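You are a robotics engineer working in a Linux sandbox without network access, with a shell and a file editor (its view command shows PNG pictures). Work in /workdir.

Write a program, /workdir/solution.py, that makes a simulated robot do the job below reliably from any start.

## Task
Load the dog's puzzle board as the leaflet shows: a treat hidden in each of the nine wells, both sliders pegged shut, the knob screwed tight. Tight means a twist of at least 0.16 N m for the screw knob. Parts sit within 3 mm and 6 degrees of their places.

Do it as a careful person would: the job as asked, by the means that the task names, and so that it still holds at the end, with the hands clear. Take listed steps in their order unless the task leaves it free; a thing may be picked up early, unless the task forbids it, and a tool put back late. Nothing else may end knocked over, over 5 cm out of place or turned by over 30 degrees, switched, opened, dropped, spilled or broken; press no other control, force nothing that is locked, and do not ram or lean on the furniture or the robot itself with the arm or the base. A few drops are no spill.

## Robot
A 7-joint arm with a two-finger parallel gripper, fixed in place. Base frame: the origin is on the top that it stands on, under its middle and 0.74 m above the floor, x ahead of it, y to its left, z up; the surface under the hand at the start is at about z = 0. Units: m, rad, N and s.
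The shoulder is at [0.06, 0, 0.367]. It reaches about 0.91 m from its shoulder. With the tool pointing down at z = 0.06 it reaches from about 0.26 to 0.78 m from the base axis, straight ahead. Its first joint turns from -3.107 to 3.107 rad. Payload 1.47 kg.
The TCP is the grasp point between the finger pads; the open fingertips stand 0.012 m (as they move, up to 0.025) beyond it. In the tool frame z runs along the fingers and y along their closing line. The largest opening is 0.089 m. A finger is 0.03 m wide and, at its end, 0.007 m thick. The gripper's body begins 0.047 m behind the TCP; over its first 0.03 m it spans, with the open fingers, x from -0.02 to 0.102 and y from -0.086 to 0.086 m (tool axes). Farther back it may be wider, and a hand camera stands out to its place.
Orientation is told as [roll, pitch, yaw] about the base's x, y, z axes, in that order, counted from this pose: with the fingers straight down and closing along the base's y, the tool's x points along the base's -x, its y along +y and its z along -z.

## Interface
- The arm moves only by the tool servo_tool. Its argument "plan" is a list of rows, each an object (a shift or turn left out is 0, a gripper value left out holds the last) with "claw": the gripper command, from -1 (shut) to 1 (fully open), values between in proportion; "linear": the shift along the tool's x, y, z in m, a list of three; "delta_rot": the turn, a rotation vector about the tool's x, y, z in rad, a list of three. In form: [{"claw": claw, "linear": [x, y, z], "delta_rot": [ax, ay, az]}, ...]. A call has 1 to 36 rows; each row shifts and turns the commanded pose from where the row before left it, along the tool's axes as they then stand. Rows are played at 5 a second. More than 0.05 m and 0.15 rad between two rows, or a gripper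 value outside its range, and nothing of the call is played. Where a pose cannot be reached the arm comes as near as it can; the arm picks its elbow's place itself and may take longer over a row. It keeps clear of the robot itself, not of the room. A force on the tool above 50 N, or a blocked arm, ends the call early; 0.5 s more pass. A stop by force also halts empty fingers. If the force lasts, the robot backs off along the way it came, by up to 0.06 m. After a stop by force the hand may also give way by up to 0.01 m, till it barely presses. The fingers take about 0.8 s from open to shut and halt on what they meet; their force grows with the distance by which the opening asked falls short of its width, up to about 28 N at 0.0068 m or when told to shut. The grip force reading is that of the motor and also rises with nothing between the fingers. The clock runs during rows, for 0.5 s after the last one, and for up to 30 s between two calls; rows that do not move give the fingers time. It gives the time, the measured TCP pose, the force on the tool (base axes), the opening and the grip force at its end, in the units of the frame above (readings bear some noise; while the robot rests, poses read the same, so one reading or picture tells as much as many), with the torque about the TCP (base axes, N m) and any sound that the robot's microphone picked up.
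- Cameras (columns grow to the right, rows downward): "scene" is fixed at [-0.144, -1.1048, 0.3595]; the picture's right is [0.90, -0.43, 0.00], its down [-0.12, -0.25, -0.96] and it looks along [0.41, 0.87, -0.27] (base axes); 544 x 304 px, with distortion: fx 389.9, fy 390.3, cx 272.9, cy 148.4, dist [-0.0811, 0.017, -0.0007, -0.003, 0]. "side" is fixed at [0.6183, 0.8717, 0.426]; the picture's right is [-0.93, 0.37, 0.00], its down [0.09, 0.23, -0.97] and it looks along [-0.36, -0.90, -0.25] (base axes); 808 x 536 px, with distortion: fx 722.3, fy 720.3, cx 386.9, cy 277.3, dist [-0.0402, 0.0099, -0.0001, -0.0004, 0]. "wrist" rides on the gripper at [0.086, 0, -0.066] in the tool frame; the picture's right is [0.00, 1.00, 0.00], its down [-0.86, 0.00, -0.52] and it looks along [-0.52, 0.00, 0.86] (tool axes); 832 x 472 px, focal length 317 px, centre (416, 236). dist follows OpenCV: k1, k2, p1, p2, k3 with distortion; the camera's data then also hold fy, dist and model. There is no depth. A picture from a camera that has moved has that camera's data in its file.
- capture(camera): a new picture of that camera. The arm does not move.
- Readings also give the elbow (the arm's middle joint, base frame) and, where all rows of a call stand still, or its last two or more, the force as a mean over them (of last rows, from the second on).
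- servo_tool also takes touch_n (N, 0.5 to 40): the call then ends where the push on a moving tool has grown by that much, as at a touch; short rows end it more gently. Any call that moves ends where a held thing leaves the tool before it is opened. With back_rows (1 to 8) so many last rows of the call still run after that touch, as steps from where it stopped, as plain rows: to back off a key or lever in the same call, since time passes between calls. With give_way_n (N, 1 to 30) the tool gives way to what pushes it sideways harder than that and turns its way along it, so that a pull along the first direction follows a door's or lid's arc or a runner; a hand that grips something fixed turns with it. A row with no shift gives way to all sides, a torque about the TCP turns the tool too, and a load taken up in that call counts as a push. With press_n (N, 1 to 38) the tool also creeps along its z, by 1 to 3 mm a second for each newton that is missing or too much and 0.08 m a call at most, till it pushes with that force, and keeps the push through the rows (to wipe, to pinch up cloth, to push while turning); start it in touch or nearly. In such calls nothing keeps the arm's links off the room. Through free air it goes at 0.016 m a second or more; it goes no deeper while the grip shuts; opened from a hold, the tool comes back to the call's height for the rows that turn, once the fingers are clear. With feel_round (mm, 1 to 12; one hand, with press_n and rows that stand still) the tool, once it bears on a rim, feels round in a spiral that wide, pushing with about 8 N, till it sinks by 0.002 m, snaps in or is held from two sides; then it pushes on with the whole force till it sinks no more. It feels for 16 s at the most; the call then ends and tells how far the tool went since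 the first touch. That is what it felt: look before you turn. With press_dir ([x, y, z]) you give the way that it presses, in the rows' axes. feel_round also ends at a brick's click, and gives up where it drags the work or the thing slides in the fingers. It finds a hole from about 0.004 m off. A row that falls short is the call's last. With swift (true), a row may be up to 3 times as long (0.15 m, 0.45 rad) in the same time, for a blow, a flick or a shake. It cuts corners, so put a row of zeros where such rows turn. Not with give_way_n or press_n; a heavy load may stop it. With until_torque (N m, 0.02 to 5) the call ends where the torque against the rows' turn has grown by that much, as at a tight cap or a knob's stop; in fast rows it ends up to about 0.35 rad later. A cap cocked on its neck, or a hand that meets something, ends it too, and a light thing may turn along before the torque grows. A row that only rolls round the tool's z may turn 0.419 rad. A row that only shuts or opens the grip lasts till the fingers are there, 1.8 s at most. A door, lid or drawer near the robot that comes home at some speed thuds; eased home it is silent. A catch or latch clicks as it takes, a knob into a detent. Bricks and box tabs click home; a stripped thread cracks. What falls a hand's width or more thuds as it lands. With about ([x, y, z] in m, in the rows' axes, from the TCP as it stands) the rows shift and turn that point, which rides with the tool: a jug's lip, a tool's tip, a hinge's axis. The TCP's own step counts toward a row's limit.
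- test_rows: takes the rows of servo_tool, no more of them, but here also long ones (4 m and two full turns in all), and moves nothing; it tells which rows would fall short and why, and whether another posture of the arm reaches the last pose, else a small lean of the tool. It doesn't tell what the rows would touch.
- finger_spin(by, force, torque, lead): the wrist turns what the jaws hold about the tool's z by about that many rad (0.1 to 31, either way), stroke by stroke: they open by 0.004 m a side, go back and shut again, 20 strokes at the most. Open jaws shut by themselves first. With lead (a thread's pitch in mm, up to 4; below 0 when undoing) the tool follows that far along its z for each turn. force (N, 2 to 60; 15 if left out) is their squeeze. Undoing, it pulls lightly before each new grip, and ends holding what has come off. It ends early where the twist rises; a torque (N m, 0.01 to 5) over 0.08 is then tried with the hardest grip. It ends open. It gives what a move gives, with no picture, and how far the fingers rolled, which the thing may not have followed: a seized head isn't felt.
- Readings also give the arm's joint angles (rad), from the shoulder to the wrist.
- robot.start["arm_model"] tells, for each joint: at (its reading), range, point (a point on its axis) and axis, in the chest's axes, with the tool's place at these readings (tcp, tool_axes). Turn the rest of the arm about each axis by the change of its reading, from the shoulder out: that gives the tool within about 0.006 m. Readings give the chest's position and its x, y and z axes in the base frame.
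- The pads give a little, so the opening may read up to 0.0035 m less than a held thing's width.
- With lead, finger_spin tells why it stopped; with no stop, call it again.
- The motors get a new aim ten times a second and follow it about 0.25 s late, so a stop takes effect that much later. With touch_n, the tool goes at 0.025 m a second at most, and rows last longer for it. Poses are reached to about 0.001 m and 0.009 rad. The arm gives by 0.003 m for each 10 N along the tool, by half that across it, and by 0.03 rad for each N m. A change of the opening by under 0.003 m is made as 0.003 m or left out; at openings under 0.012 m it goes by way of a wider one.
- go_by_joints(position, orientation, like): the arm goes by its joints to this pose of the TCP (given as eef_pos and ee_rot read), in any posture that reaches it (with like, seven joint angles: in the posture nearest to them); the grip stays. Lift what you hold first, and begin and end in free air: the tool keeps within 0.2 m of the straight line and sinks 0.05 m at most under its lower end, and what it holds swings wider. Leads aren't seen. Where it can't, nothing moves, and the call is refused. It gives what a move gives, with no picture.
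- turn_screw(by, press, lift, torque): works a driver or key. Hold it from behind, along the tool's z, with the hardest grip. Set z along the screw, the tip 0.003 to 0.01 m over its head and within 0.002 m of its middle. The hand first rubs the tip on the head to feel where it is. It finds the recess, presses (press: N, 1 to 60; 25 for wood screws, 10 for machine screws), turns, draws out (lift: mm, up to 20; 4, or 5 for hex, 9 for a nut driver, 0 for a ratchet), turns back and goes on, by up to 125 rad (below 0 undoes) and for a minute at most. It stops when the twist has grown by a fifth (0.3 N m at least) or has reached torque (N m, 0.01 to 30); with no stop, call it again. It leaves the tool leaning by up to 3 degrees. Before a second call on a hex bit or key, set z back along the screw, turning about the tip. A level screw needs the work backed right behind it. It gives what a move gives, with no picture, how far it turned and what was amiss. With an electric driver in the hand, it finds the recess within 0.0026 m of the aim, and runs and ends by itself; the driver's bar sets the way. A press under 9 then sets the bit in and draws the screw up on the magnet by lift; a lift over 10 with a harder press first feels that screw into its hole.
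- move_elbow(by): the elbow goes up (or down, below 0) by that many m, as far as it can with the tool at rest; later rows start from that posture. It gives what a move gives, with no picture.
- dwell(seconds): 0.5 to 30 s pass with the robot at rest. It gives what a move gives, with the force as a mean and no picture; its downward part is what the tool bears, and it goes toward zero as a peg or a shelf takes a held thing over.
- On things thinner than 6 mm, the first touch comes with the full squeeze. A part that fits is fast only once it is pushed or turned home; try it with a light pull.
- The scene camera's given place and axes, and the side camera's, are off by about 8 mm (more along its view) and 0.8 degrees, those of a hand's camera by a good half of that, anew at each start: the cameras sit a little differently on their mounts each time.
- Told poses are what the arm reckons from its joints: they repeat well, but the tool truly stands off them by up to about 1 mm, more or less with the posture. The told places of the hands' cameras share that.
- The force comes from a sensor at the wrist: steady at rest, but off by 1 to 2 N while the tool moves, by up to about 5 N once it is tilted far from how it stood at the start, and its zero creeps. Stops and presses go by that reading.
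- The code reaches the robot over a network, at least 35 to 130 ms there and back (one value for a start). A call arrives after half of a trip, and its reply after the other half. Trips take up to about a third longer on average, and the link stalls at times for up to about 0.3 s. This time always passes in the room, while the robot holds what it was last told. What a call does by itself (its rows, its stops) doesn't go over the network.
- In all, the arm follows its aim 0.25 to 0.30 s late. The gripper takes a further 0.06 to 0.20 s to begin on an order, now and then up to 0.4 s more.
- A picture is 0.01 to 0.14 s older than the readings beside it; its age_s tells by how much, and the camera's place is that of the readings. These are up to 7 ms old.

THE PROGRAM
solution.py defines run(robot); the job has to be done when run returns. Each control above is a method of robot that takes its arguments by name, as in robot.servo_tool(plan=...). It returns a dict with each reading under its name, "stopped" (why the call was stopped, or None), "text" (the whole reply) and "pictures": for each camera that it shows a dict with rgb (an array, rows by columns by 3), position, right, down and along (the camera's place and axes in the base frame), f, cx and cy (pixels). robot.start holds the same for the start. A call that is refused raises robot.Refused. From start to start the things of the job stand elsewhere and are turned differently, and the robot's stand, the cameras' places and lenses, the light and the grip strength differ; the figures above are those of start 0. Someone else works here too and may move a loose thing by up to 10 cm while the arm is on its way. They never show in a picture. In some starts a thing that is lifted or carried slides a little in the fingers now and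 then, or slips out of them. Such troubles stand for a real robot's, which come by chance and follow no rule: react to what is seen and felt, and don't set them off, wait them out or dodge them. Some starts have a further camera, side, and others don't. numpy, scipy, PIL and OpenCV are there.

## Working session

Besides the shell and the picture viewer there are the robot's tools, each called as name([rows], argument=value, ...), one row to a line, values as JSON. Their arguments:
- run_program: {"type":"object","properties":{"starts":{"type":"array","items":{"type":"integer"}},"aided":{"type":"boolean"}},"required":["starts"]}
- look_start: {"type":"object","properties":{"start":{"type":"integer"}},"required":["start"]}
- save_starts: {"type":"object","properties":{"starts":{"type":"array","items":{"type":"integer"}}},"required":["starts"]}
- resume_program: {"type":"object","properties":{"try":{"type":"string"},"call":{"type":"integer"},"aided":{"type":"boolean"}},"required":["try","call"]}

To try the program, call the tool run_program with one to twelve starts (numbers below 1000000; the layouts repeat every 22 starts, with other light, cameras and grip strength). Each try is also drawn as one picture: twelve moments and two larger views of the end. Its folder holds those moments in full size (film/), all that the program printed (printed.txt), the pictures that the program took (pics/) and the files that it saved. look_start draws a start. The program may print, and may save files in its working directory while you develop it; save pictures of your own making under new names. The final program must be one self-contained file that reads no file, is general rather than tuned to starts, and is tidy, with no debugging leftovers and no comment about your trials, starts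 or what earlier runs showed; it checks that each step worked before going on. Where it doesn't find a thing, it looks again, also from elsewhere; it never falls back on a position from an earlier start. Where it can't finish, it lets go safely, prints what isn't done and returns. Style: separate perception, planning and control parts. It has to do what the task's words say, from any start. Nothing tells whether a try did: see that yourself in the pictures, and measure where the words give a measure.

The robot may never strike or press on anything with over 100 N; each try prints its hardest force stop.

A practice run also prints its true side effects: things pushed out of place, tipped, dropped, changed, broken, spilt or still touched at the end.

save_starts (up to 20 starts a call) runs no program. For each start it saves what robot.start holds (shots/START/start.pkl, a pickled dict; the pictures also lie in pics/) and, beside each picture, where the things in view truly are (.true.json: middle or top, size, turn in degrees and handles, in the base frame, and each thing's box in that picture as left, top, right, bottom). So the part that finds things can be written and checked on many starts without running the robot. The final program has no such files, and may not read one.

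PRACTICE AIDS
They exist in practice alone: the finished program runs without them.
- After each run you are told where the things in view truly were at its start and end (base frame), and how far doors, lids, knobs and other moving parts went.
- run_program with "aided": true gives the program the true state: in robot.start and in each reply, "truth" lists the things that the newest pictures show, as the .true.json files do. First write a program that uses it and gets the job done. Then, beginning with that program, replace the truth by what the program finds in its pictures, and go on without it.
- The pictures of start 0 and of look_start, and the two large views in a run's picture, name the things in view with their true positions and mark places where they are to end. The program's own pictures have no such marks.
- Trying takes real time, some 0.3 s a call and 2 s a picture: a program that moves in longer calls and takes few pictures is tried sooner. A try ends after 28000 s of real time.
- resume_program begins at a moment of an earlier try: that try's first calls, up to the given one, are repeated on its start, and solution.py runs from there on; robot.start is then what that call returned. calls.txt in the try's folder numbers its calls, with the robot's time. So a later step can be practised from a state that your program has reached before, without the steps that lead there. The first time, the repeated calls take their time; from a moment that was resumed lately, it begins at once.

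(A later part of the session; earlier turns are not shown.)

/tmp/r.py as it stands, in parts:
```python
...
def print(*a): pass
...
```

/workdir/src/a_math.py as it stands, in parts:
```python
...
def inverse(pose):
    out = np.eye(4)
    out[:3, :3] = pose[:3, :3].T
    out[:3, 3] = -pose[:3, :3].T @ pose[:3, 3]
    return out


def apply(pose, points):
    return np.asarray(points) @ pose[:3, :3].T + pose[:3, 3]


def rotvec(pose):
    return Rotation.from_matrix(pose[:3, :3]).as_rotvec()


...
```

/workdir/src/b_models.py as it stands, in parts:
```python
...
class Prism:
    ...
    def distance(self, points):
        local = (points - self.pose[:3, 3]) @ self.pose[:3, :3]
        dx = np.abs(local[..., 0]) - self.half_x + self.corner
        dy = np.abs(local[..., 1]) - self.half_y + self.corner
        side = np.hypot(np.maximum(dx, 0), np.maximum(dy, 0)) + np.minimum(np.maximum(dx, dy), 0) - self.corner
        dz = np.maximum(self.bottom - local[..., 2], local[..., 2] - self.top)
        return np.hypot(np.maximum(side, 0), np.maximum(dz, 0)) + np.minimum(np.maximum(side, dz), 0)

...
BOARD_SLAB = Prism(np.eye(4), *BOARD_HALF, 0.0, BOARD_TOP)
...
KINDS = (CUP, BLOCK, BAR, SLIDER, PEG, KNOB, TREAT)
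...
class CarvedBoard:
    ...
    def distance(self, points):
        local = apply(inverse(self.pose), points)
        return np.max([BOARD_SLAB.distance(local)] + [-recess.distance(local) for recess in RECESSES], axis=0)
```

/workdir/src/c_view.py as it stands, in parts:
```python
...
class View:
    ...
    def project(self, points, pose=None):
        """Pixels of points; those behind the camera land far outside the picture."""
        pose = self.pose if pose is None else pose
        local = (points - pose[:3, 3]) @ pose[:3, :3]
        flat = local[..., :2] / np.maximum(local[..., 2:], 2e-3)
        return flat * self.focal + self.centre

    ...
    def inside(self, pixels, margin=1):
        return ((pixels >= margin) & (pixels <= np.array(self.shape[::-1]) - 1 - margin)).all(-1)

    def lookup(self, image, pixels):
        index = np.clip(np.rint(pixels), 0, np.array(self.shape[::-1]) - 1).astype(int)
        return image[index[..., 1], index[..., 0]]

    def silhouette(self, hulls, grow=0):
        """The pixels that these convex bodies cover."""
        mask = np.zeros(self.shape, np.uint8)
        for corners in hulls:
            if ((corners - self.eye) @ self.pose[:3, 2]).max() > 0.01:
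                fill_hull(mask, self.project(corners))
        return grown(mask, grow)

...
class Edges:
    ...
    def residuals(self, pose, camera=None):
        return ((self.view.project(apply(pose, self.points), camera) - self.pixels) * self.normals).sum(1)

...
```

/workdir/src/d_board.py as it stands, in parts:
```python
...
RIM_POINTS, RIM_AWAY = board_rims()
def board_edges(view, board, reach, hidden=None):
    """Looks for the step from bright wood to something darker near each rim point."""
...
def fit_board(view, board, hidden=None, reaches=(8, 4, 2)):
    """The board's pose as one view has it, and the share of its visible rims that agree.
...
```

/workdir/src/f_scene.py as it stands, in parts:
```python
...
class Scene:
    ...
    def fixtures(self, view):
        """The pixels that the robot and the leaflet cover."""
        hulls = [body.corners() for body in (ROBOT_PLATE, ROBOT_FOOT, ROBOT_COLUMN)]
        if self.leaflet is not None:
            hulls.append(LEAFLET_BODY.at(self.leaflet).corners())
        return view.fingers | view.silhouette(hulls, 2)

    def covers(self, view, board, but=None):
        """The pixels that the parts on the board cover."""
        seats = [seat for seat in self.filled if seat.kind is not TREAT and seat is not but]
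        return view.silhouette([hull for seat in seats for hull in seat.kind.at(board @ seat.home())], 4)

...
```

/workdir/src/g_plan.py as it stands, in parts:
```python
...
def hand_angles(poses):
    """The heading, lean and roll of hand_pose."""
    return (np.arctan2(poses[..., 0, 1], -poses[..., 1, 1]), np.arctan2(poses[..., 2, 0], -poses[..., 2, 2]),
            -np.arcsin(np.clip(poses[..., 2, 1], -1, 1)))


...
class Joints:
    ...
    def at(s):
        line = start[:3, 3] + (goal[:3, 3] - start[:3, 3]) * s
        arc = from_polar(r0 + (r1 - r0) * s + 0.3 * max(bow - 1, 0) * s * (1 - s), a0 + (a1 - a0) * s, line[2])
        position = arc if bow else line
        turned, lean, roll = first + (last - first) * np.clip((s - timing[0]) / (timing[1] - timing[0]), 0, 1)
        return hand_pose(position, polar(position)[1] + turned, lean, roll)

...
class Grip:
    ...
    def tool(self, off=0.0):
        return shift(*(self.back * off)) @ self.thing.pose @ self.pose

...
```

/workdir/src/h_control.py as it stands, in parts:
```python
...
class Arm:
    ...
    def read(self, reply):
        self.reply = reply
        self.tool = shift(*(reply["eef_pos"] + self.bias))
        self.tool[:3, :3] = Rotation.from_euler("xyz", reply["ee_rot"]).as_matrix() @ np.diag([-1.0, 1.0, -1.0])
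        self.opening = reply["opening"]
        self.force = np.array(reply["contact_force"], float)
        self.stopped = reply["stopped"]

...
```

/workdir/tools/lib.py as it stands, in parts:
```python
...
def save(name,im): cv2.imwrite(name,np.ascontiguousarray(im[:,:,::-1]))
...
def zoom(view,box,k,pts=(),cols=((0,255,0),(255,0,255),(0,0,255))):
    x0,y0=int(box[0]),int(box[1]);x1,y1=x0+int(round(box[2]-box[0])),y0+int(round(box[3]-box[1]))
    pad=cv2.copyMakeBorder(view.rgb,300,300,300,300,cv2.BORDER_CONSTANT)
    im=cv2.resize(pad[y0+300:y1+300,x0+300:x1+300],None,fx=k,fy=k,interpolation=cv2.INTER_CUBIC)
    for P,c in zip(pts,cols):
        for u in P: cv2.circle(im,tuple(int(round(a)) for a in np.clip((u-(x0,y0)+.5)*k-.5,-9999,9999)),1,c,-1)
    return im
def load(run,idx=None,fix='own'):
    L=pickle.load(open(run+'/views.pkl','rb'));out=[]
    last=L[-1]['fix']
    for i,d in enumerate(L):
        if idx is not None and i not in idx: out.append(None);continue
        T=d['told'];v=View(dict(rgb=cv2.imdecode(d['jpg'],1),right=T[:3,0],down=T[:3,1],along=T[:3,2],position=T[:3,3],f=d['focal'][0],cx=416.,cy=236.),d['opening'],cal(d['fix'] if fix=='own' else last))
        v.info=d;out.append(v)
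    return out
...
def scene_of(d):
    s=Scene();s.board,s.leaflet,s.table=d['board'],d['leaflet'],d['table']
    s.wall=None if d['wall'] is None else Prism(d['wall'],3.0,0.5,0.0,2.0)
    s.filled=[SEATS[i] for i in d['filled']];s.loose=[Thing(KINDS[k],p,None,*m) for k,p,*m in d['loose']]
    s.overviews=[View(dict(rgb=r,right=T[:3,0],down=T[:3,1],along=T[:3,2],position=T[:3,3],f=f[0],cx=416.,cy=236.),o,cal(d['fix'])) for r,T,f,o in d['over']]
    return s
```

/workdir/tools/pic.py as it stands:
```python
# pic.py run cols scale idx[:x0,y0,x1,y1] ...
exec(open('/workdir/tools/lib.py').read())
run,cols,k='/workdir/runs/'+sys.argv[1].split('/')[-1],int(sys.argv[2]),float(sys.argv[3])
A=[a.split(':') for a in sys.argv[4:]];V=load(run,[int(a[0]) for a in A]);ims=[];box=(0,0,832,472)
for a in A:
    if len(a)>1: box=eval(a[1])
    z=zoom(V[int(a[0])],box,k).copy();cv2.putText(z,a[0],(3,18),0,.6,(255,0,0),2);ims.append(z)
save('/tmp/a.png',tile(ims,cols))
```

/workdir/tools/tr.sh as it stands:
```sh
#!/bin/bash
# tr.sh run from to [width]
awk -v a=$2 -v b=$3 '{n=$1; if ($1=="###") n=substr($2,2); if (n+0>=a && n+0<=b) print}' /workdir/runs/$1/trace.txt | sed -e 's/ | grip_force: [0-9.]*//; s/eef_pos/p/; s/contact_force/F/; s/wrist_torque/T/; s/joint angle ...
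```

View /tmp/a.png

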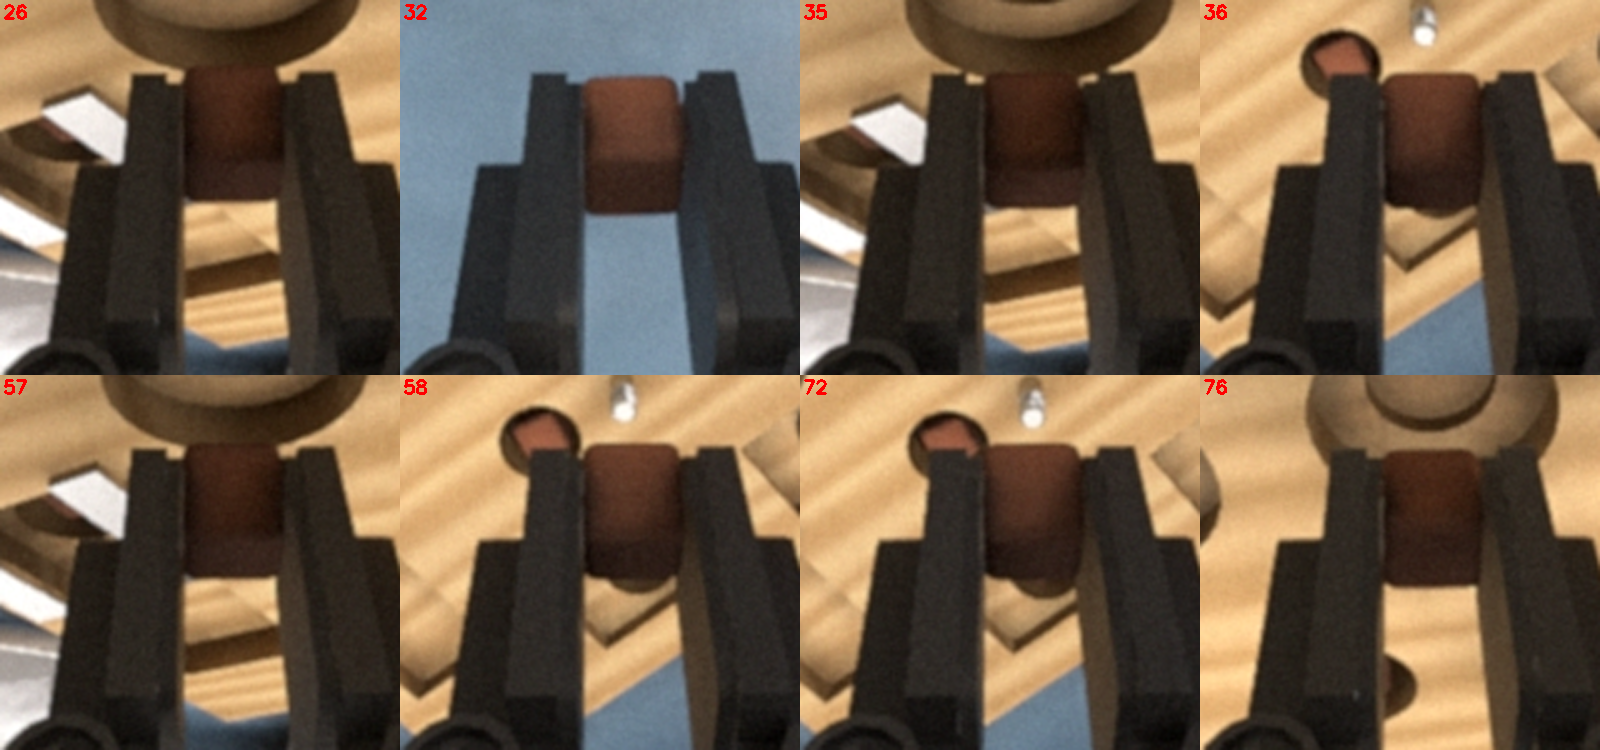

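```bash
cd /workdir && cat src/d_board.py; tools/tr.sh 019_start15 268 273 260;  tools/tr.sh 019_start15 473 476 260; python3 tools/pic.py runs/019_start15 1 1.5 35
```

```text
# =============================================================================
# Perception: the board, the camera's mount and the leaflet
# =============================================================================

def board_rims():
    """Points on the board's rims, and for each the level direction from wood into air."""
    points, away = [], []

    def line(a, b, direction):
        count = int(norm(np.subtract(b, a)) / 0.004)
        points.append(np.linspace((*a, BOARD_TOP), (*b, BOARD_TOP), count + 2)[1:-1])
        away.append(np.tile((*direction, 0.0), (count, 1)))

    def rectangle(x, y, half_x, half_y, sign):
        for s in (-1, 1):
            line((x - half_x, y + s * half_y), (x + half_x, y + s * half_y), (0, sign * s))
            line((x + s * half_x, y - half_y), (x + s * half_x, y + half_y), (sign * s, 0))

    def circle(x, y, radius):
        points.append(ring(radius, BOARD_TOP) + (x, y, 0))
        away.append(-ring(1, 0))

    rectangle(0, 0, *BOARD_HALF, 1)
    for x, y in MIDDLE_WELLS:
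        circle(x, y, WELL_RADIUS)
    for x, y in CUP_SEATS:
        circle(x, y, 0.0223)
    for x, y in POCKETS:
        rectangle(x, y, 0.0309, 0.0179, -1)
    for x in CHANNELS:
        line((x - 0.021, CHANNEL_ENDS[0]), (x + 0.021, CHANNEL_ENDS[0]), (0, 1))
        for s in (-1, 1):
            line((x + s * 0.0209, CHANNEL_ENDS[0]), (x + s * 0.0209, 0.0), (-s, 0))
    return np.vstack(points), np.vstack(away)


RIM_POINTS, RIM_AWAY = board_rims()


def board_edges(view, board, reach, hidden=None):
    """Looks for the step from bright wood to something darker near each rim point."""
    world = apply(board, RIM_POINTS)
    pixels = view.project(world)
    tangents = view.project(apply(board, RIM_POINTS + 1e-4 * np.cross(UP, RIM_AWAY))) - pixels
    normals = np.c_[tangents[:, 1], -tangents[:, 0]] / (np.linalg.norm(tangents, axis=1)[:, None] + 1e-12)
    airward = view.project(apply(board, RIM_POINTS + 1e-4 * RIM_AWAY)) - pixels
    normals *= np.sign((normals * airward).sum(1))[:, None]
    blocked = view.fingers if hidden is None else view.fingers | hidden
    seen = view.inside(pixels, reach + 2) & ~view.lookup(blocked, pixels)
    pixels, normals = pixels[seen], normals[seen]
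    offsets = np.arange(-reach - 1.5, reach + 1.6, 0.5)
    red = view.profiles(view.smooth[..., 0], pixels, normals, offsets)
    offset, strength = peak(red[:, :-4] - red[:, 4:], offsets[2:-2])
    good = strength > 9
    return Edges(view, RIM_POINTS[seen][good], (pixels + normals * offset[:, None])[good], normals[good],
                 int(seen.sum()))


def fit_board(view, board, hidden=None, reaches=(8, 4, 2)):
    """The board's pose as one view has it, and the share of its visible rims that agree.

    Height and tilt are fitted too, since they take up the error of the camera's own pose.
    """
    height, tilt = (0.001, 0.003) if view.calibrated else (0.012, 0.02)
    total = np.zeros(6)
    for reach in reaches:
        edges = board_edges(view, board @ motion(total), reach, hidden)
        if len(edges.points) < 40:
            return board, 0.0
        total = robust_fit(lambda x: edges.residuals(board @ motion(x)) / max(1, reach / 2), total, 0.5,
                           (0.02, 0.02, height, tilt, tilt, 0.2))
    board = board @ motion(total)
    return board, edges.support(board, 1.2) / max(edges.sought, 100)


def calibrate(sightings):
    """The calibration that brings all (view, board pose) pairs to one place and gives the wood its hue.

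    Also gives that place and how far each sighting stays off it.
    """
    corners = cuboid((-0.12, 0.12), (-0.08, 0.08), (BOARD_TOP,))
    first = levelled(sightings[-1][1])

    def errors(x):
        place = apply(first @ flat_pose(x[6], x[7], 0, x[8]), corners)
        return np.array([apply(view.told @ motion(x[:6]) @ inverse(view.pose) @ board, corners) - place
                         for view, board in sightings])

    x = robust_fit(lambda x: errors(x).ravel() / 0.001, np.zeros(9), 3.0, (0.006,) * 3 + (0.01,) * 3 + (0.05, 0.05, 0.2), 8)
    wood = np.vstack([view.smooth[view.silhouette([BOARD_SLAB.at(board).corners()]) & is_wood(view) & ~view.fingers]
                      for view, board in sightings])
    colour = np.median(wood[wood[:, 0] >= np.percentile(wood[:, 0], 40)], axis=0)
    calibration = Calibration(motion(x[:6]), WOOD_COLOUR * colour[1] / colour)
    return calibration, first @ flat_pose(x[6], x[7], 0, x[8]), np.linalg.norm(errors(x), axis=-1).mean(1)


def top_view(view, image, z, cell):
    """An image laid onto a level plane as a map, zero where the camera doesn't see it."""
    xs, ys = np.arange(*WORK_AREA[0], cell), np.arange(*WORK_AREA[1], cell)
    grid = np.stack([*np.meshgrid(xs, ys), np.full((len(ys), len(xs)), z)], -1)
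    pixels = view.project(grid)
    seen = view.inside(pixels) & ~view.lookup(view.fingers, pixels)
    return (view.lookup(image, pixels) * seen).astype(np.float32), grid


def is_table(view):
    return view.tinted((190, 235), (0.13, 1))


def is_wood(view):
    return view.tinted((18, 56), (0.22, 0.7), 50)


def guess_boards(view, cell=0.005):
    """Poses where a wooden rectangle of the board's size lies on the blue table, the likeliest first."""
    wood, grid = top_view(view, is_wood(view), BOARD_TOP, cell)
    table, _ = top_view(view, is_table(view), BOARD_TOP, cell)
    known, _ = top_view(view, np.ones(view.shape), BOARD_TOP, cell)
    span = np.arange(-46, 47) * cell
    patch = np.stack([*np.meshgrid(span, span), np.zeros((len(span), len(span)))], -1)
    guesses = []
    for yaw in np.arange(0, np.pi, np.pi / 45):
        outside = (np.abs(apply(turn(z=-yaw), patch))[..., :2] - BOARD_HALF).max(-1)
        core, border = (outside < 0).astype(np.float32), ((outside > 0) & (outside < 0.03)).astype(np.float32)
        score = (cv2.filter2D(1.5 * wood - 0.5 * known - table, -1, core / core.sum(), borderType=cv2.BORDER_CONSTANT)
                 + cv2.filter2D(table - 1.5 * wood, -1, border / border.sum(), borderType=cv2.BORDER_CONSTANT))
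        best = np.unravel_index(score.argmax(), score.shape)
        guesses.append((float(score[best]), flat_pose(*grid[best][:2], 0, yaw)))
    guesses.sort(key=lambda g: -g[0])
    return [pose for score, pose in guesses[:3] if score > 0.45]


def find_board(view, expected=None, hide=lambda board: None):
    """The board's pose from a view of the hand's camera, or None. hide(board) masks what covers it."""
    if expected is not None:
        for reaches in ((6, 3, 2), (20, 12, 6, 3, 2)):
            board, agreement = fit_board(view, expected, hide(expected), reaches)
            if agreement > 0.72:
                return board
    guesses = [pose @ turn(z=flip) for pose in guess_boards(view) for flip in (0, np.pi)]
    guesses = [pose for pose in guesses if expected is None or pose[:3, 0] @ expected[:3, 0] > 0]
    fits = [fit_board(view, pose, hide(pose), (14, 10, 6, 3, 2)) for pose in guesses]
    board, agreement = max(fits, key=lambda fit: fit[1], default=(None, 0))
    if agreement < 0.72 or expected is None and agreement < fit_board(view, board @ turn(z=np.pi), None, (2,))[1] + 0.1:
        return None
    return board


def is_paper(view):
    pale = (view.sat < 0.24) & ~is_table(view) & (view.val > 0.45 * np.percentile(view.val, 97))
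    return cv2.morphologyEx(pale.astype(np.uint8), cv2.MORPH_CLOSE, np.ones((15, 15), np.uint8)) > 0


def find_leaflet(views, board):
    """The pose of the middle of the leaflet's foot, or None. Its face leans back toward its y."""
    across, along = (a.ravel() for a in np.meshgrid(np.linspace(-0.95, 0.95, 9), np.linspace(0.04, 0.96, 6)))
    edge = np.linspace(0.05, 0.95, 9)
    around = np.vstack([np.c_[2 * edge - 1, 0 * edge + z] for z in (-0.04, 1.04)]
                       + [np.c_[0 * edge + x, edge] for x in (-1.05, 1.05)])
    flat = np.vstack([np.c_[across, along], around]) * (LEAFLET_HALF_WIDTH, LEAFLET_LENGTH)
    points = apply(turn(x=-LEAFLET_LEAN), np.c_[flat[:, 0], 0 * flat[:, 0], flat[:, 1]])
    on_face = np.arange(len(points)) < len(across)
    papers = [is_paper(view) for view in views]

    def scores(trials):
        poses = np.array([board @ flat_pose(x, y, 0, yaw) for x, y, yaw in trials])
        world = points @ poses[:, :3, :3].transpose(0, 2, 1) + poses[:, None, :3, 3]
        total = np.zeros(len(poses))
        for view, paper in zip(views, papers):
            pixels = view.project(world)
            seen, white = view.inside(pixels) & ~view.lookup(view.fingers, pixels), view.lookup(paper, pixels)
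            total += (seen * np.where(on_face, np.where(white, 1, -1), np.where(white, -1, 0))).sum(1)
        return total

    best, value = np.array([0.0, 0.24, 0.0]), 0
    for span, counts in (((0.36, 0.18, 0.8), (19, 13, 13)), ((0.05, 0.04, 0.16), (9, 9, 9)), ((0.015, 0.012, 0.04), (7, 7, 7))):
        trials = best + np.array(list(itertools.product(*(np.linspace(-s, s, n) for s, n in zip(span, counts)))))
        total = scores(trials)
        best, value = trials[total >= total.max()].mean(0), total.max()
    return board @ flat_pose(best[0], best[1], 0, best[2]) if value > 0.4 * len(across) else None


def find_table(views, cell=0.01):
    """The outline of the table as far as it was seen, and those points of it that lie on a true edge."""
    maps = [(top_view(v, is_table(v), 0, cell), top_view(v, np.ones(v.shape), 0, cell)[0]) for v in views]
    grid = maps[0][0][1]
    blue, seen = sum(m[0][0] for m in maps) > 0, sum(m[1] for m in maps) > 0
    solid = cv2.morphologyEx(blue.astype(np.uint8), cv2.MORPH_OPEN, np.ones((5, 5), np.uint8))
    count, labels, stats, _ = cv2.connectedComponentsWithStats(solid)
    if count < 2:
        raise Setback("no table in sight")
    areas = stats[1:, cv2.CC_STAT_AREA]
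    table = np.isin(labels, 1 + np.flatnonzero(areas > 0.25 * areas.max()))
    outline = cv2.convexHull(grid[table][:, :2].astype(np.float32))[:, 0].astype(float)
    surrounded = cv2.erode(seen.astype(np.uint8), np.ones((7, 7), np.uint8)) > 0
    border = grid[table & surrounded][:, :2]
    return outline, border[polygon_distance(border, outline) > -cell]


def find_wall(outline, border, board):
    """The wall along the table's edge behind the board as an obstacle, or None if that edge wasn't seen."""
    best, wall = 15, None
    for yaw in yaw_of(board) + np.linspace(-0.6, 0.6, 49):
        back = np.array([-np.sin(yaw), np.cos(yaw)])
        depth = (outline @ back).max()
        count = (border @ back > depth - 0.012).sum()
        if count > best:
            best, wall = count, Prism(flat_pose(*(back * (depth + 0.5)), 0, yaw), 3.0, 0.5, 0.0, 2.0)
    return wall
268 {'plan': 7} -> p: [0.3918,-0.0922,0.0856] | r: [-0.003,-0.3,2.527] | F: [0.0,-0.4,-0.4] | T: [0.05,0.01,-0.01] | o: 0.0147 | J: [0.002,0.325,-0.298,2.435,0.297,0.703,0.065]
269 capture {'camera': 'wrist'} -> pic 26 None
### [269 p26]    held treat 0.58 [-0.335 -0.037  0.086] [ 0.135 -0.008  0.43 ]
270 test_rows {'plan': 6} -> every row is in reach
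271 {'plan': 6} -> p: [0.3379,-0.1682,0.2015] | r: [0.004,0.203,2.355] | F: [0.0,0.3,0.0] | T: [-0.04,0.01,-0.01] | o: 0.01 | J: [-0.209,-0.41,-0.379,2.882,-0.429,0.482,0.578] | heard: thud
272 go_by_joints {'position': [0.3379438785387827,-0.16783949408210658,0.2015183130631335],'orientation': [0.0040000000000000036,0.20300000000000007,2.355],'like': [-0.44588817554837606,-0.39186833973434126,-0.09999999999999998,2.8936928166206797,-0.2083230319
### [272 p26] Setback: the treat slipped out of the fingers.
### [272 p26] fill ('treat under a cup',-0.064)
273 test_rows {'plan': 2} -> every row is in reach
473 capture {'camera': 'wrist'} -> pic 72 None
### [473 p72]    held treat 0.76 [-0.086  0.047 -0.033] [-0.002 -0.035 -0.108]
474 test_rows {'plan': 6} -> every row is in reach
475 {'plan': 6} -> p: [0.3946,-0.094,0.0863] | r: [-0.003,-0.306,2.54] | F: [0.1,-0.5,-0.2] | T: [0.06,0.0,-0.01] | o: 0.0 | J: [-0.197,0.318,-0.11,2.424,0.194,0.703,0.127] | stopped in row 6: the held thing left the tool
### [475 p72] Setback: the treat slipped out of the fingers.
### [475 p72] fill ('treat under a cup',-0.064)
476 test_rows {'plan': 5} -> every row is in reach
```

View /tmp/a.png

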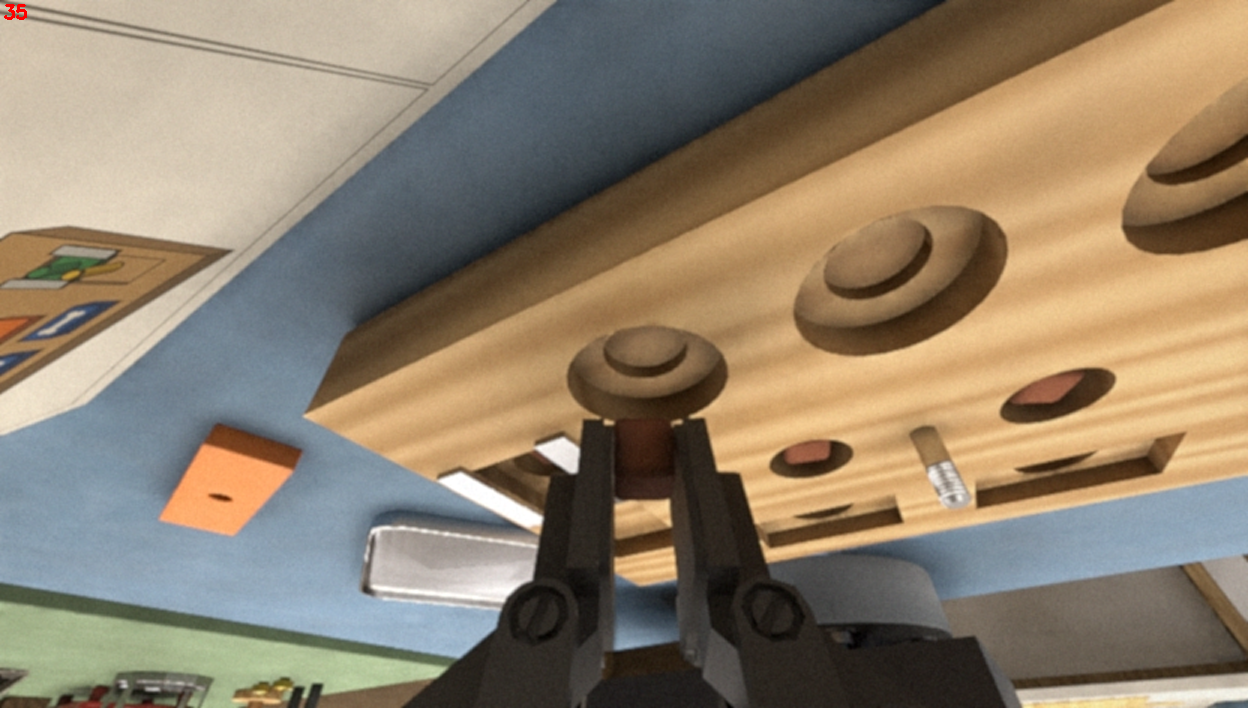

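```bash
cd /workdir && cat > /tmp/b.py <<'E'
exec(open('tools/lib.py').read())
def ev(v):
    d=v.info['state'];s=scene_of(dict(d,over=[]))
    hidden=np.zeros(v.shape,bool)
    if d['load']: hidden=v.silhouette(KINDS[d['load'][0]].at(v.tool@d['load'][1]),6)
    hidden=hidden|s.fixtures(v)|s.covers(v,s.board)
    b,a=fit_board(v,s.board,hidden,(6,3,2))
    return s,hidden,b,a
if len(sys.argv)>2:
    v=load('runs/'+sys.argv[1],[int(sys.argv[2])])[int(sys.argv[2])]
    s,hidden,b,a=ev(v);print(a,(inverse(s.board)@b)[:3,3]*1e3,rotvec(inverse(s.board)@b))
    e=board_edges(v,b,2,hidden);r=e.residuals(b)
    px=v.project(apply(b,RIM_POINTS));seen=v.inside(px,4)&~v.lookup(hidden,px)
    good=v.project(apply(b,e.points[np.abs(r)<1.2]))
    im=zoom(v,(0,0,832,472),2,[px[seen],good],((255,0,0),(0,255,0)));save('/tmp/a.png',im)
else:
  for run in sorted(glob.glob('runs/019_*')):
    V=load(run);o=[]
    for i,v in enumerate(V):
        if v.info['fix'] and v.info['state']['load'] and BOARD_SLAB.at(v.info['state']['board']).distance(v.tool[:3,3])<0.08:
            o.append((i,round(ev(v)[3],2),round(hand_angles(v.tool)[1],1)))
    print(run,o)
E
python3 /tmp/b.py; python3 /tmp/b.py 019_start15 35
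```

```text
runs/019_start11 [(9, 0.98, np.float64(-0.2)), (12, 0.93, np.float64(-0.3)), (16, 0.95, np.float64(-0.3)), (19, 0.95, np.float64(-0.3)), (22, 0.95, np.float64(-0.3)), (26, 0.96, np.float64(-0.2)), (29, 0.98, np.float64(-0.3)), (30, 0.97, np.float64(-0.4)), (34, 0.97, np.float64(-0.3)), (37, 0.97, np.float64(-0.2)), (40, 0.98, np.float64(-0.2)), (43, 0.98, np.float64(-0.1)), (46, 0.98, np.float64(-0.1)), (49, 0.98, np.float64(0.0)), (52, 0.99, np.float64(0.2)), (55, 0.99, np.float64(-0.0)), (59, 0.94, np.float64(-0.3)), (62, 0.98, np.float64(-0.2)), (63, 0.96, np.float64(-0.2)), (66, 0.99, np.float64(-0.1)), (69, 1.0, np.float64(0.0)), (72, 0.99, np.float64(-0.0))]
runs/019_start15 [(8, 0.97, np.float64(-0.1)), (11, 0.94, np.float64(-0.1)), (14, 0.97, np.float64(-0.1)), (17, 0.93, np.float64(-0.3)), (20, 0.98, np.float64(-0.3)), (23, 0.92, np.float64(-0.3)), (26, 0.0, np.float64(-0.3)), (35, 0.0, np.float64(-0.3)), (37, 0.0, np.float64(-0.3)), (39, 0.0, np.float64(-0.3)), (41, 0.0, np.float64(-0.3)), (43, 0.0, np.float64(-0.3)), (45, 0.0, np.float64(-0.3)), (47, 0.0, np.float64(-0.3)), (49, 0.0, np.float64(-0.3)), (51, 0.0, np.float64(-0.3)), (53, 0.0, np.float64(-0.3)), (57, 0.0, np.float64(-0.3)), (59, 0.0, np.float64(-0.3)), (61, 0.0, np.float64(-0.3)), (63, 0.0, np.float64(-0.3)), (65, 0.0, np.float64(-0.3)), (67, 0.0, np.float64(-0.3)), (69, 0.0, np.float64(-0.3)), (71, 0.0, np.float64(-0.3)), (76, 1.0, np.float64(-0.0)), (80, 1.0, np.float64(-0.0)), (83, 0.97, np.float64(-0.2)), (86, 0.96, np.float64(0.0)), (89, 0.99, np.float64(-0.2)), (92, 0.96, np.float64(0.0)), (95, 0.95, np.float64(-0.2)), (98, 0.99, np.float64(0.0)), (102, 0.93, np.float64(-0.1)), (105, 0.92, np.float64(-0.2)), (108, 0.98, np.float64(-0.0)), (111, 0.99, np.float64(-0.0)), (114, 0.97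, np.float64(-0.0))]
runs/019_start6 [(8, 0.99, np.float64(0.0)), (11, 0.98, np.float64(-0.2)), (14, 0.97, np.float64(-0.2)), (17, 0.99, np.float64(-0.1)), (20, 0.92, np.float64(-0.2)), (25, 0.96, np.float64(-0.2)), (28, 1.0, np.float64(-0.0)), (31, 0.99, np.float64(-0.2)), (34, 0.97, np.float64(-0.2)), (37, 1.0, np.float64(-0.3)), (40, 0.96, np.float64(-0.4)), (43, 0.95, np.float64(-0.1)), (46, 0.98, np.float64(-0.1)), (49, 0.98, np.float64(-0.2)), (52, 0.98, np.float64(0.0)), (56, 0.96, np.float64(-0.3)), (59, 0.82, np.float64(-0.3)), (62, 1.0, np.float64(-0.0)), (65, 0.99, np.float64(-0.2)), (68, 0.97, np.float64(-0.2))]
0.0 [0. 0. 0.] [0. 0. 0.]
```

View /tmp/a.png

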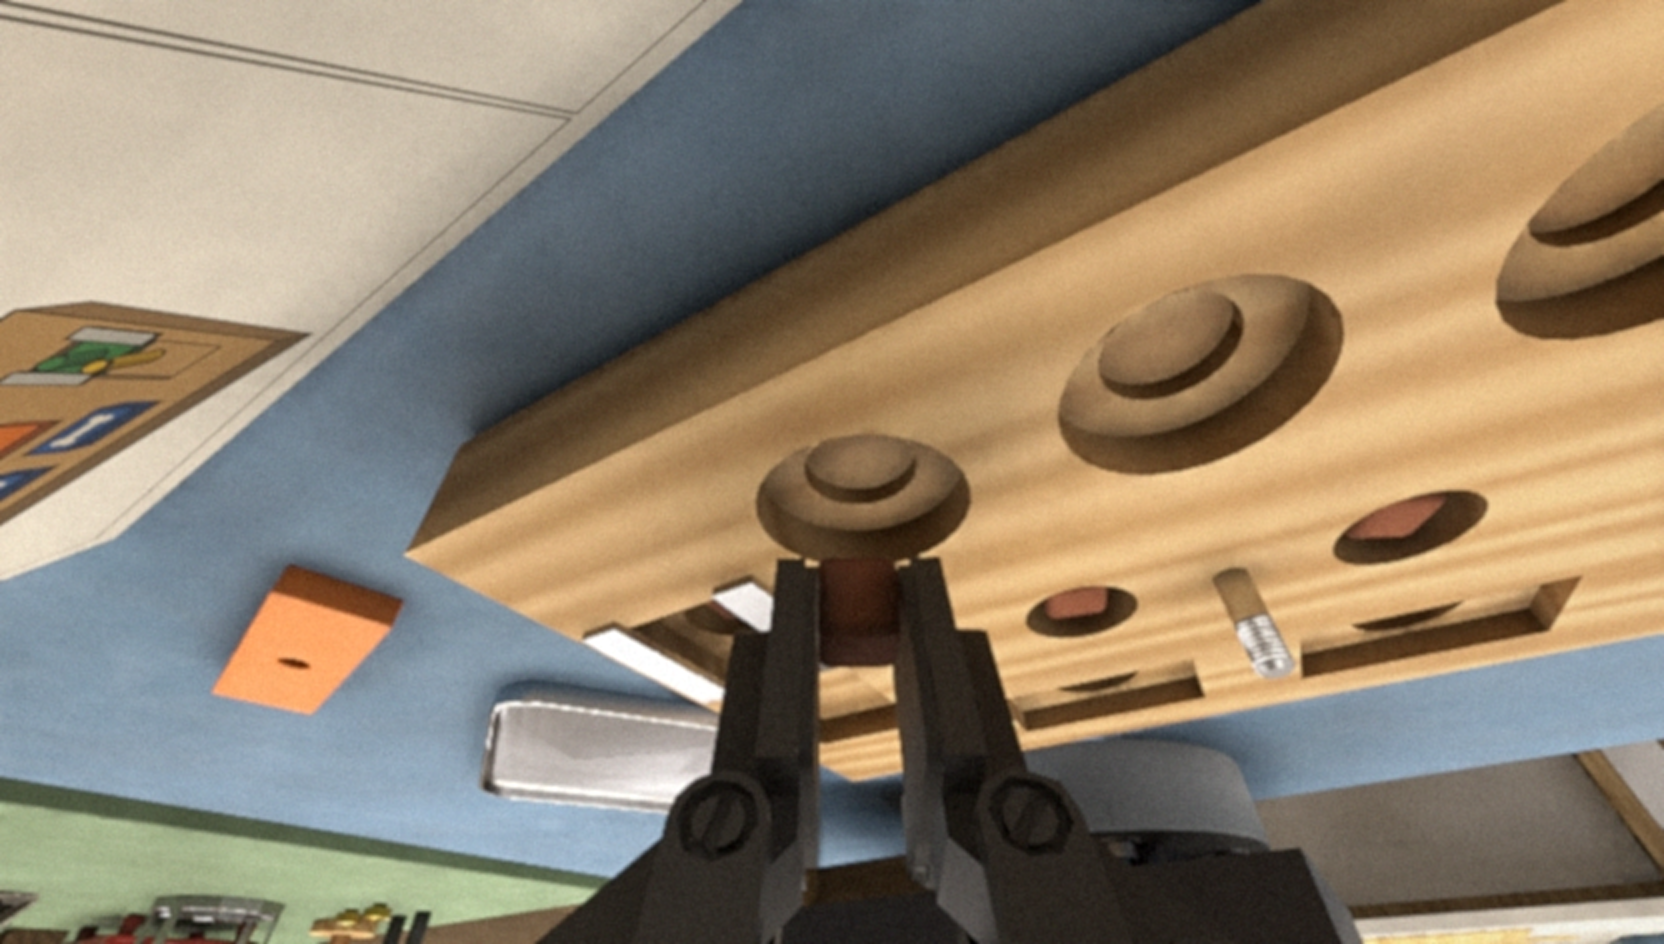

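```bash
cd /workdir && cat src/c_view.py
```

```text
# =============================================================================
# Perception: pictures
# =============================================================================

@dataclass
class Calibration:
    """How the hand's camera truly sits, from its told pose, and the gains that undo its colour cast."""
    mount: np.ndarray
    gains: np.ndarray


class View:
    """A picture of the hand's camera, with the poses of the camera and the tool."""

    def __init__(self, picture, opening, calibration=None):
        self.rgb = np.ascontiguousarray(picture["rgb"])
        self.told = np.eye(4)
        axes = np.c_[picture["right"], picture["down"], picture["along"]]
        self.told[:3, :3] = Rotation.from_matrix(axes).as_matrix()
        self.told[:3, 3] = picture["position"]
        self.focal = np.array([picture["f"], picture.get("fy", picture["f"])], float)
        self.centre = np.array([picture["cx"], picture["cy"]], float) - 0.5
        self.shape = self.rgb.shape[:2]
        self.opening = opening
        self.tool = self.told @ inverse(CAMERA_MOUNT)
        self.correct(calibration)

    def correct(self, calibration):
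        """Takes the camera's calibration into account, if that is known."""
        self.calibrated = calibration is not None
        self.pose = self.told @ calibration.mount if self.calibrated else self.told
        balanced = self.rgb * calibration.gains if self.calibrated else self.rgb
        self.smooth = cv2.GaussianBlur(balanced.astype(np.float32), (0, 0), 0.7)
        self.hue, self.sat, self.val = cv2.split(cv2.cvtColor(self.smooth, cv2.COLOR_RGB2HSV))
        self.fingers = self.silhouette([apply(self.tool, hull) for hull in finger_hulls(self.opening)],
                                       3 if self.calibrated else 14)
        self.masks = {}

    @property
    def eye(self):
        return self.pose[:3, 3]

    def project(self, points, pose=None):
        """Pixels of points; those behind the camera land far outside the picture."""
        pose = self.pose if pose is None else pose
        local = (points - pose[:3, 3]) @ pose[:3, :3]
        flat = local[..., :2] / np.maximum(local[..., 2:], 2e-3)
        return flat * self.focal + self.centre

    def on_plane(self, pixels, z):
        """Where the rays through pixels of the hand's camera meet a level plane."""
        flat = (np.asarray(pixels, float) - self.centre) / self.focal
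        rays = np.concatenate([flat, np.ones_like(flat[..., :1])], -1) @ self.pose[:3, :3].T
        return self.eye + rays * ((z - self.eye[2]) / np.minimum(rays[..., 2:], -0.02))

    def inside(self, pixels, margin=1):
        return ((pixels >= margin) & (pixels <= np.array(self.shape[::-1]) - 1 - margin)).all(-1)

    def lookup(self, image, pixels):
        index = np.clip(np.rint(pixels), 0, np.array(self.shape[::-1]) - 1).astype(int)
        return image[index[..., 1], index[..., 0]]

    def silhouette(self, hulls, grow=0):
        """The pixels that these convex bodies cover."""
        mask = np.zeros(self.shape, np.uint8)
        for corners in hulls:
            if ((corners - self.eye) @ self.pose[:3, 2]).max() > 0.01:
                fill_hull(mask, self.project(corners))
        return grown(mask, grow)

    def stencil(self, hulls):
        """A silhouette cut to its own box, with the pixel of that box's first corner."""
        pixels = [np.clip(self.project(corners), -300, 1200) for corners in hulls]
        low, high = np.floor(np.vstack(pixels).min(0)).astype(int), np.ceil(np.vstack(pixels).max(0)).astype(int)
        mask = np.zeros((high - low + 1)[::-1], np.uint8)
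        for corners in pixels:
            fill_hull(mask, corners - low)
        return mask, low

    def tinted(self, hues, saturations, least_value=35):
        hue = wrap(self.hue - 100, 360) + 100
        return ((hue > hues[0]) & (hue < hues[1]) & (self.sat > saturations[0]) & (self.sat <= saturations[1])
                & (self.val > least_value))

    def outline(self, hulls, step=2.5):
        """Points on the outline of a union of convex bodies, with their outward normals in the picture."""
        polygons, found = [], []
        for corners in hulls:
            pixels = self.project(corners)
            order = cv2.convexHull(pixels.astype(np.float32), returnPoints=False)[:, 0]
            polygons.append((corners[order], pixels[order]))
        for corners, pixels in polygons:
            sides = np.roll(pixels, -1, 0) - pixels
            lengths = np.linalg.norm(sides, axis=1) + 1e-9
            ends = np.cumsum(lengths)
            along = np.arange(step / 2, ends[-1], max(step, ends[-1] / 400))
            side = np.searchsorted(ends, along)
            share = 1 - (ends[side] - along) / lengths[side]
            points = corners[side] + (np.roll(corners, -1, 0) - corners)[side] * share[:, None]
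            normals = np.c_[sides[:, 1], -sides[:, 0]][side] / lengths[side, None]
            keep = np.ones(len(points), bool)
            for _, other in polygons:
                if other is not pixels:
                    keep &= polygon_distance(self.project(points), other) > 2
            found.append((points[keep], normals[keep]))
        return np.vstack([f[0] for f in found]), np.vstack([f[1] for f in found])

    def profiles(self, image, pixels, normals, offsets):
        at = pixels[:, None] + normals[:, None] * offsets[None, :, None]
        return map_coordinates(image, [at[..., 1], at[..., 0]], order=1, mode="nearest")


def fill_hull(mask, pixels):
    corners = np.rint(np.clip(pixels, -2e4, 2e4) * 16).astype(np.int32)
    cv2.fillConvexPoly(mask, cv2.convexHull(corners), 1, shift=4)


def grown(mask, by):
    """A mask widened by so many pixels, or narrowed where that is below zero."""
    change = cv2.dilate if by >= 0 else cv2.erode
    return change(mask.astype(np.uint8), np.ones((2 * abs(by) + 1,) * 2, np.uint8)) > 0


def crop(image, low, size):
    """The box of an image that begins at the pixel low, with zeros beyond the image's border."""
    move = np.array([[1.0, 0.0, -low[0]], [0.0, 1.0, -low[1]]])
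    return cv2.warpAffine(image, move, (int(size[0]), int(size[1])), flags=cv2.INTER_NEAREST)


def polygon_distance(pixels, polygon):
    """About how far pixels lie outside a convex polygon (below zero: inside)."""
    sides = np.roll(polygon, -1, 0) - polygon
    normals = np.c_[sides[:, 1], -sides[:, 0]] / (np.linalg.norm(sides, axis=1)[:, None] + 1e-9)
    return (pixels @ normals.T - (polygon * normals).sum(1)).max(1)


def peak(strength, offsets, allowed=None):
    """For each row, the offset of its highest local maximum and the strength there."""
    left, mid, right = strength[:, :-2], strength[:, 1:-1], strength[:, 2:]
    height = np.where((mid >= left) & (mid > right), mid, 0)
    if allowed is not None:
        height = height * allowed[:, 1:-1]
    rows, best = np.arange(len(mid)), height.argmax(1)
    a, b, c = left[rows, best], mid[rows, best], right[rows, best]
    fraction = np.clip(0.5 * (a - c) / np.minimum(a - 2 * b + c, -1e-6), -0.5, 0.5)
    return offsets[best + 1] + fraction * (offsets[1] - offsets[0]), height[rows, best]


@dataclass
class Edges:
    """Model points, the edges found for them in a view, and how many were looked for."""
    view: View
    points: np.ndarray
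    pixels: np.ndarray
    normals: np.ndarray
    sought: int

    def residuals(self, pose, camera=None):
        return ((self.view.project(apply(pose, self.points), camera) - self.pixels) * self.normals).sum(1)

    def support(self, pose, within=1.0):
        return int((np.abs(self.residuals(pose)) < within).sum())
```

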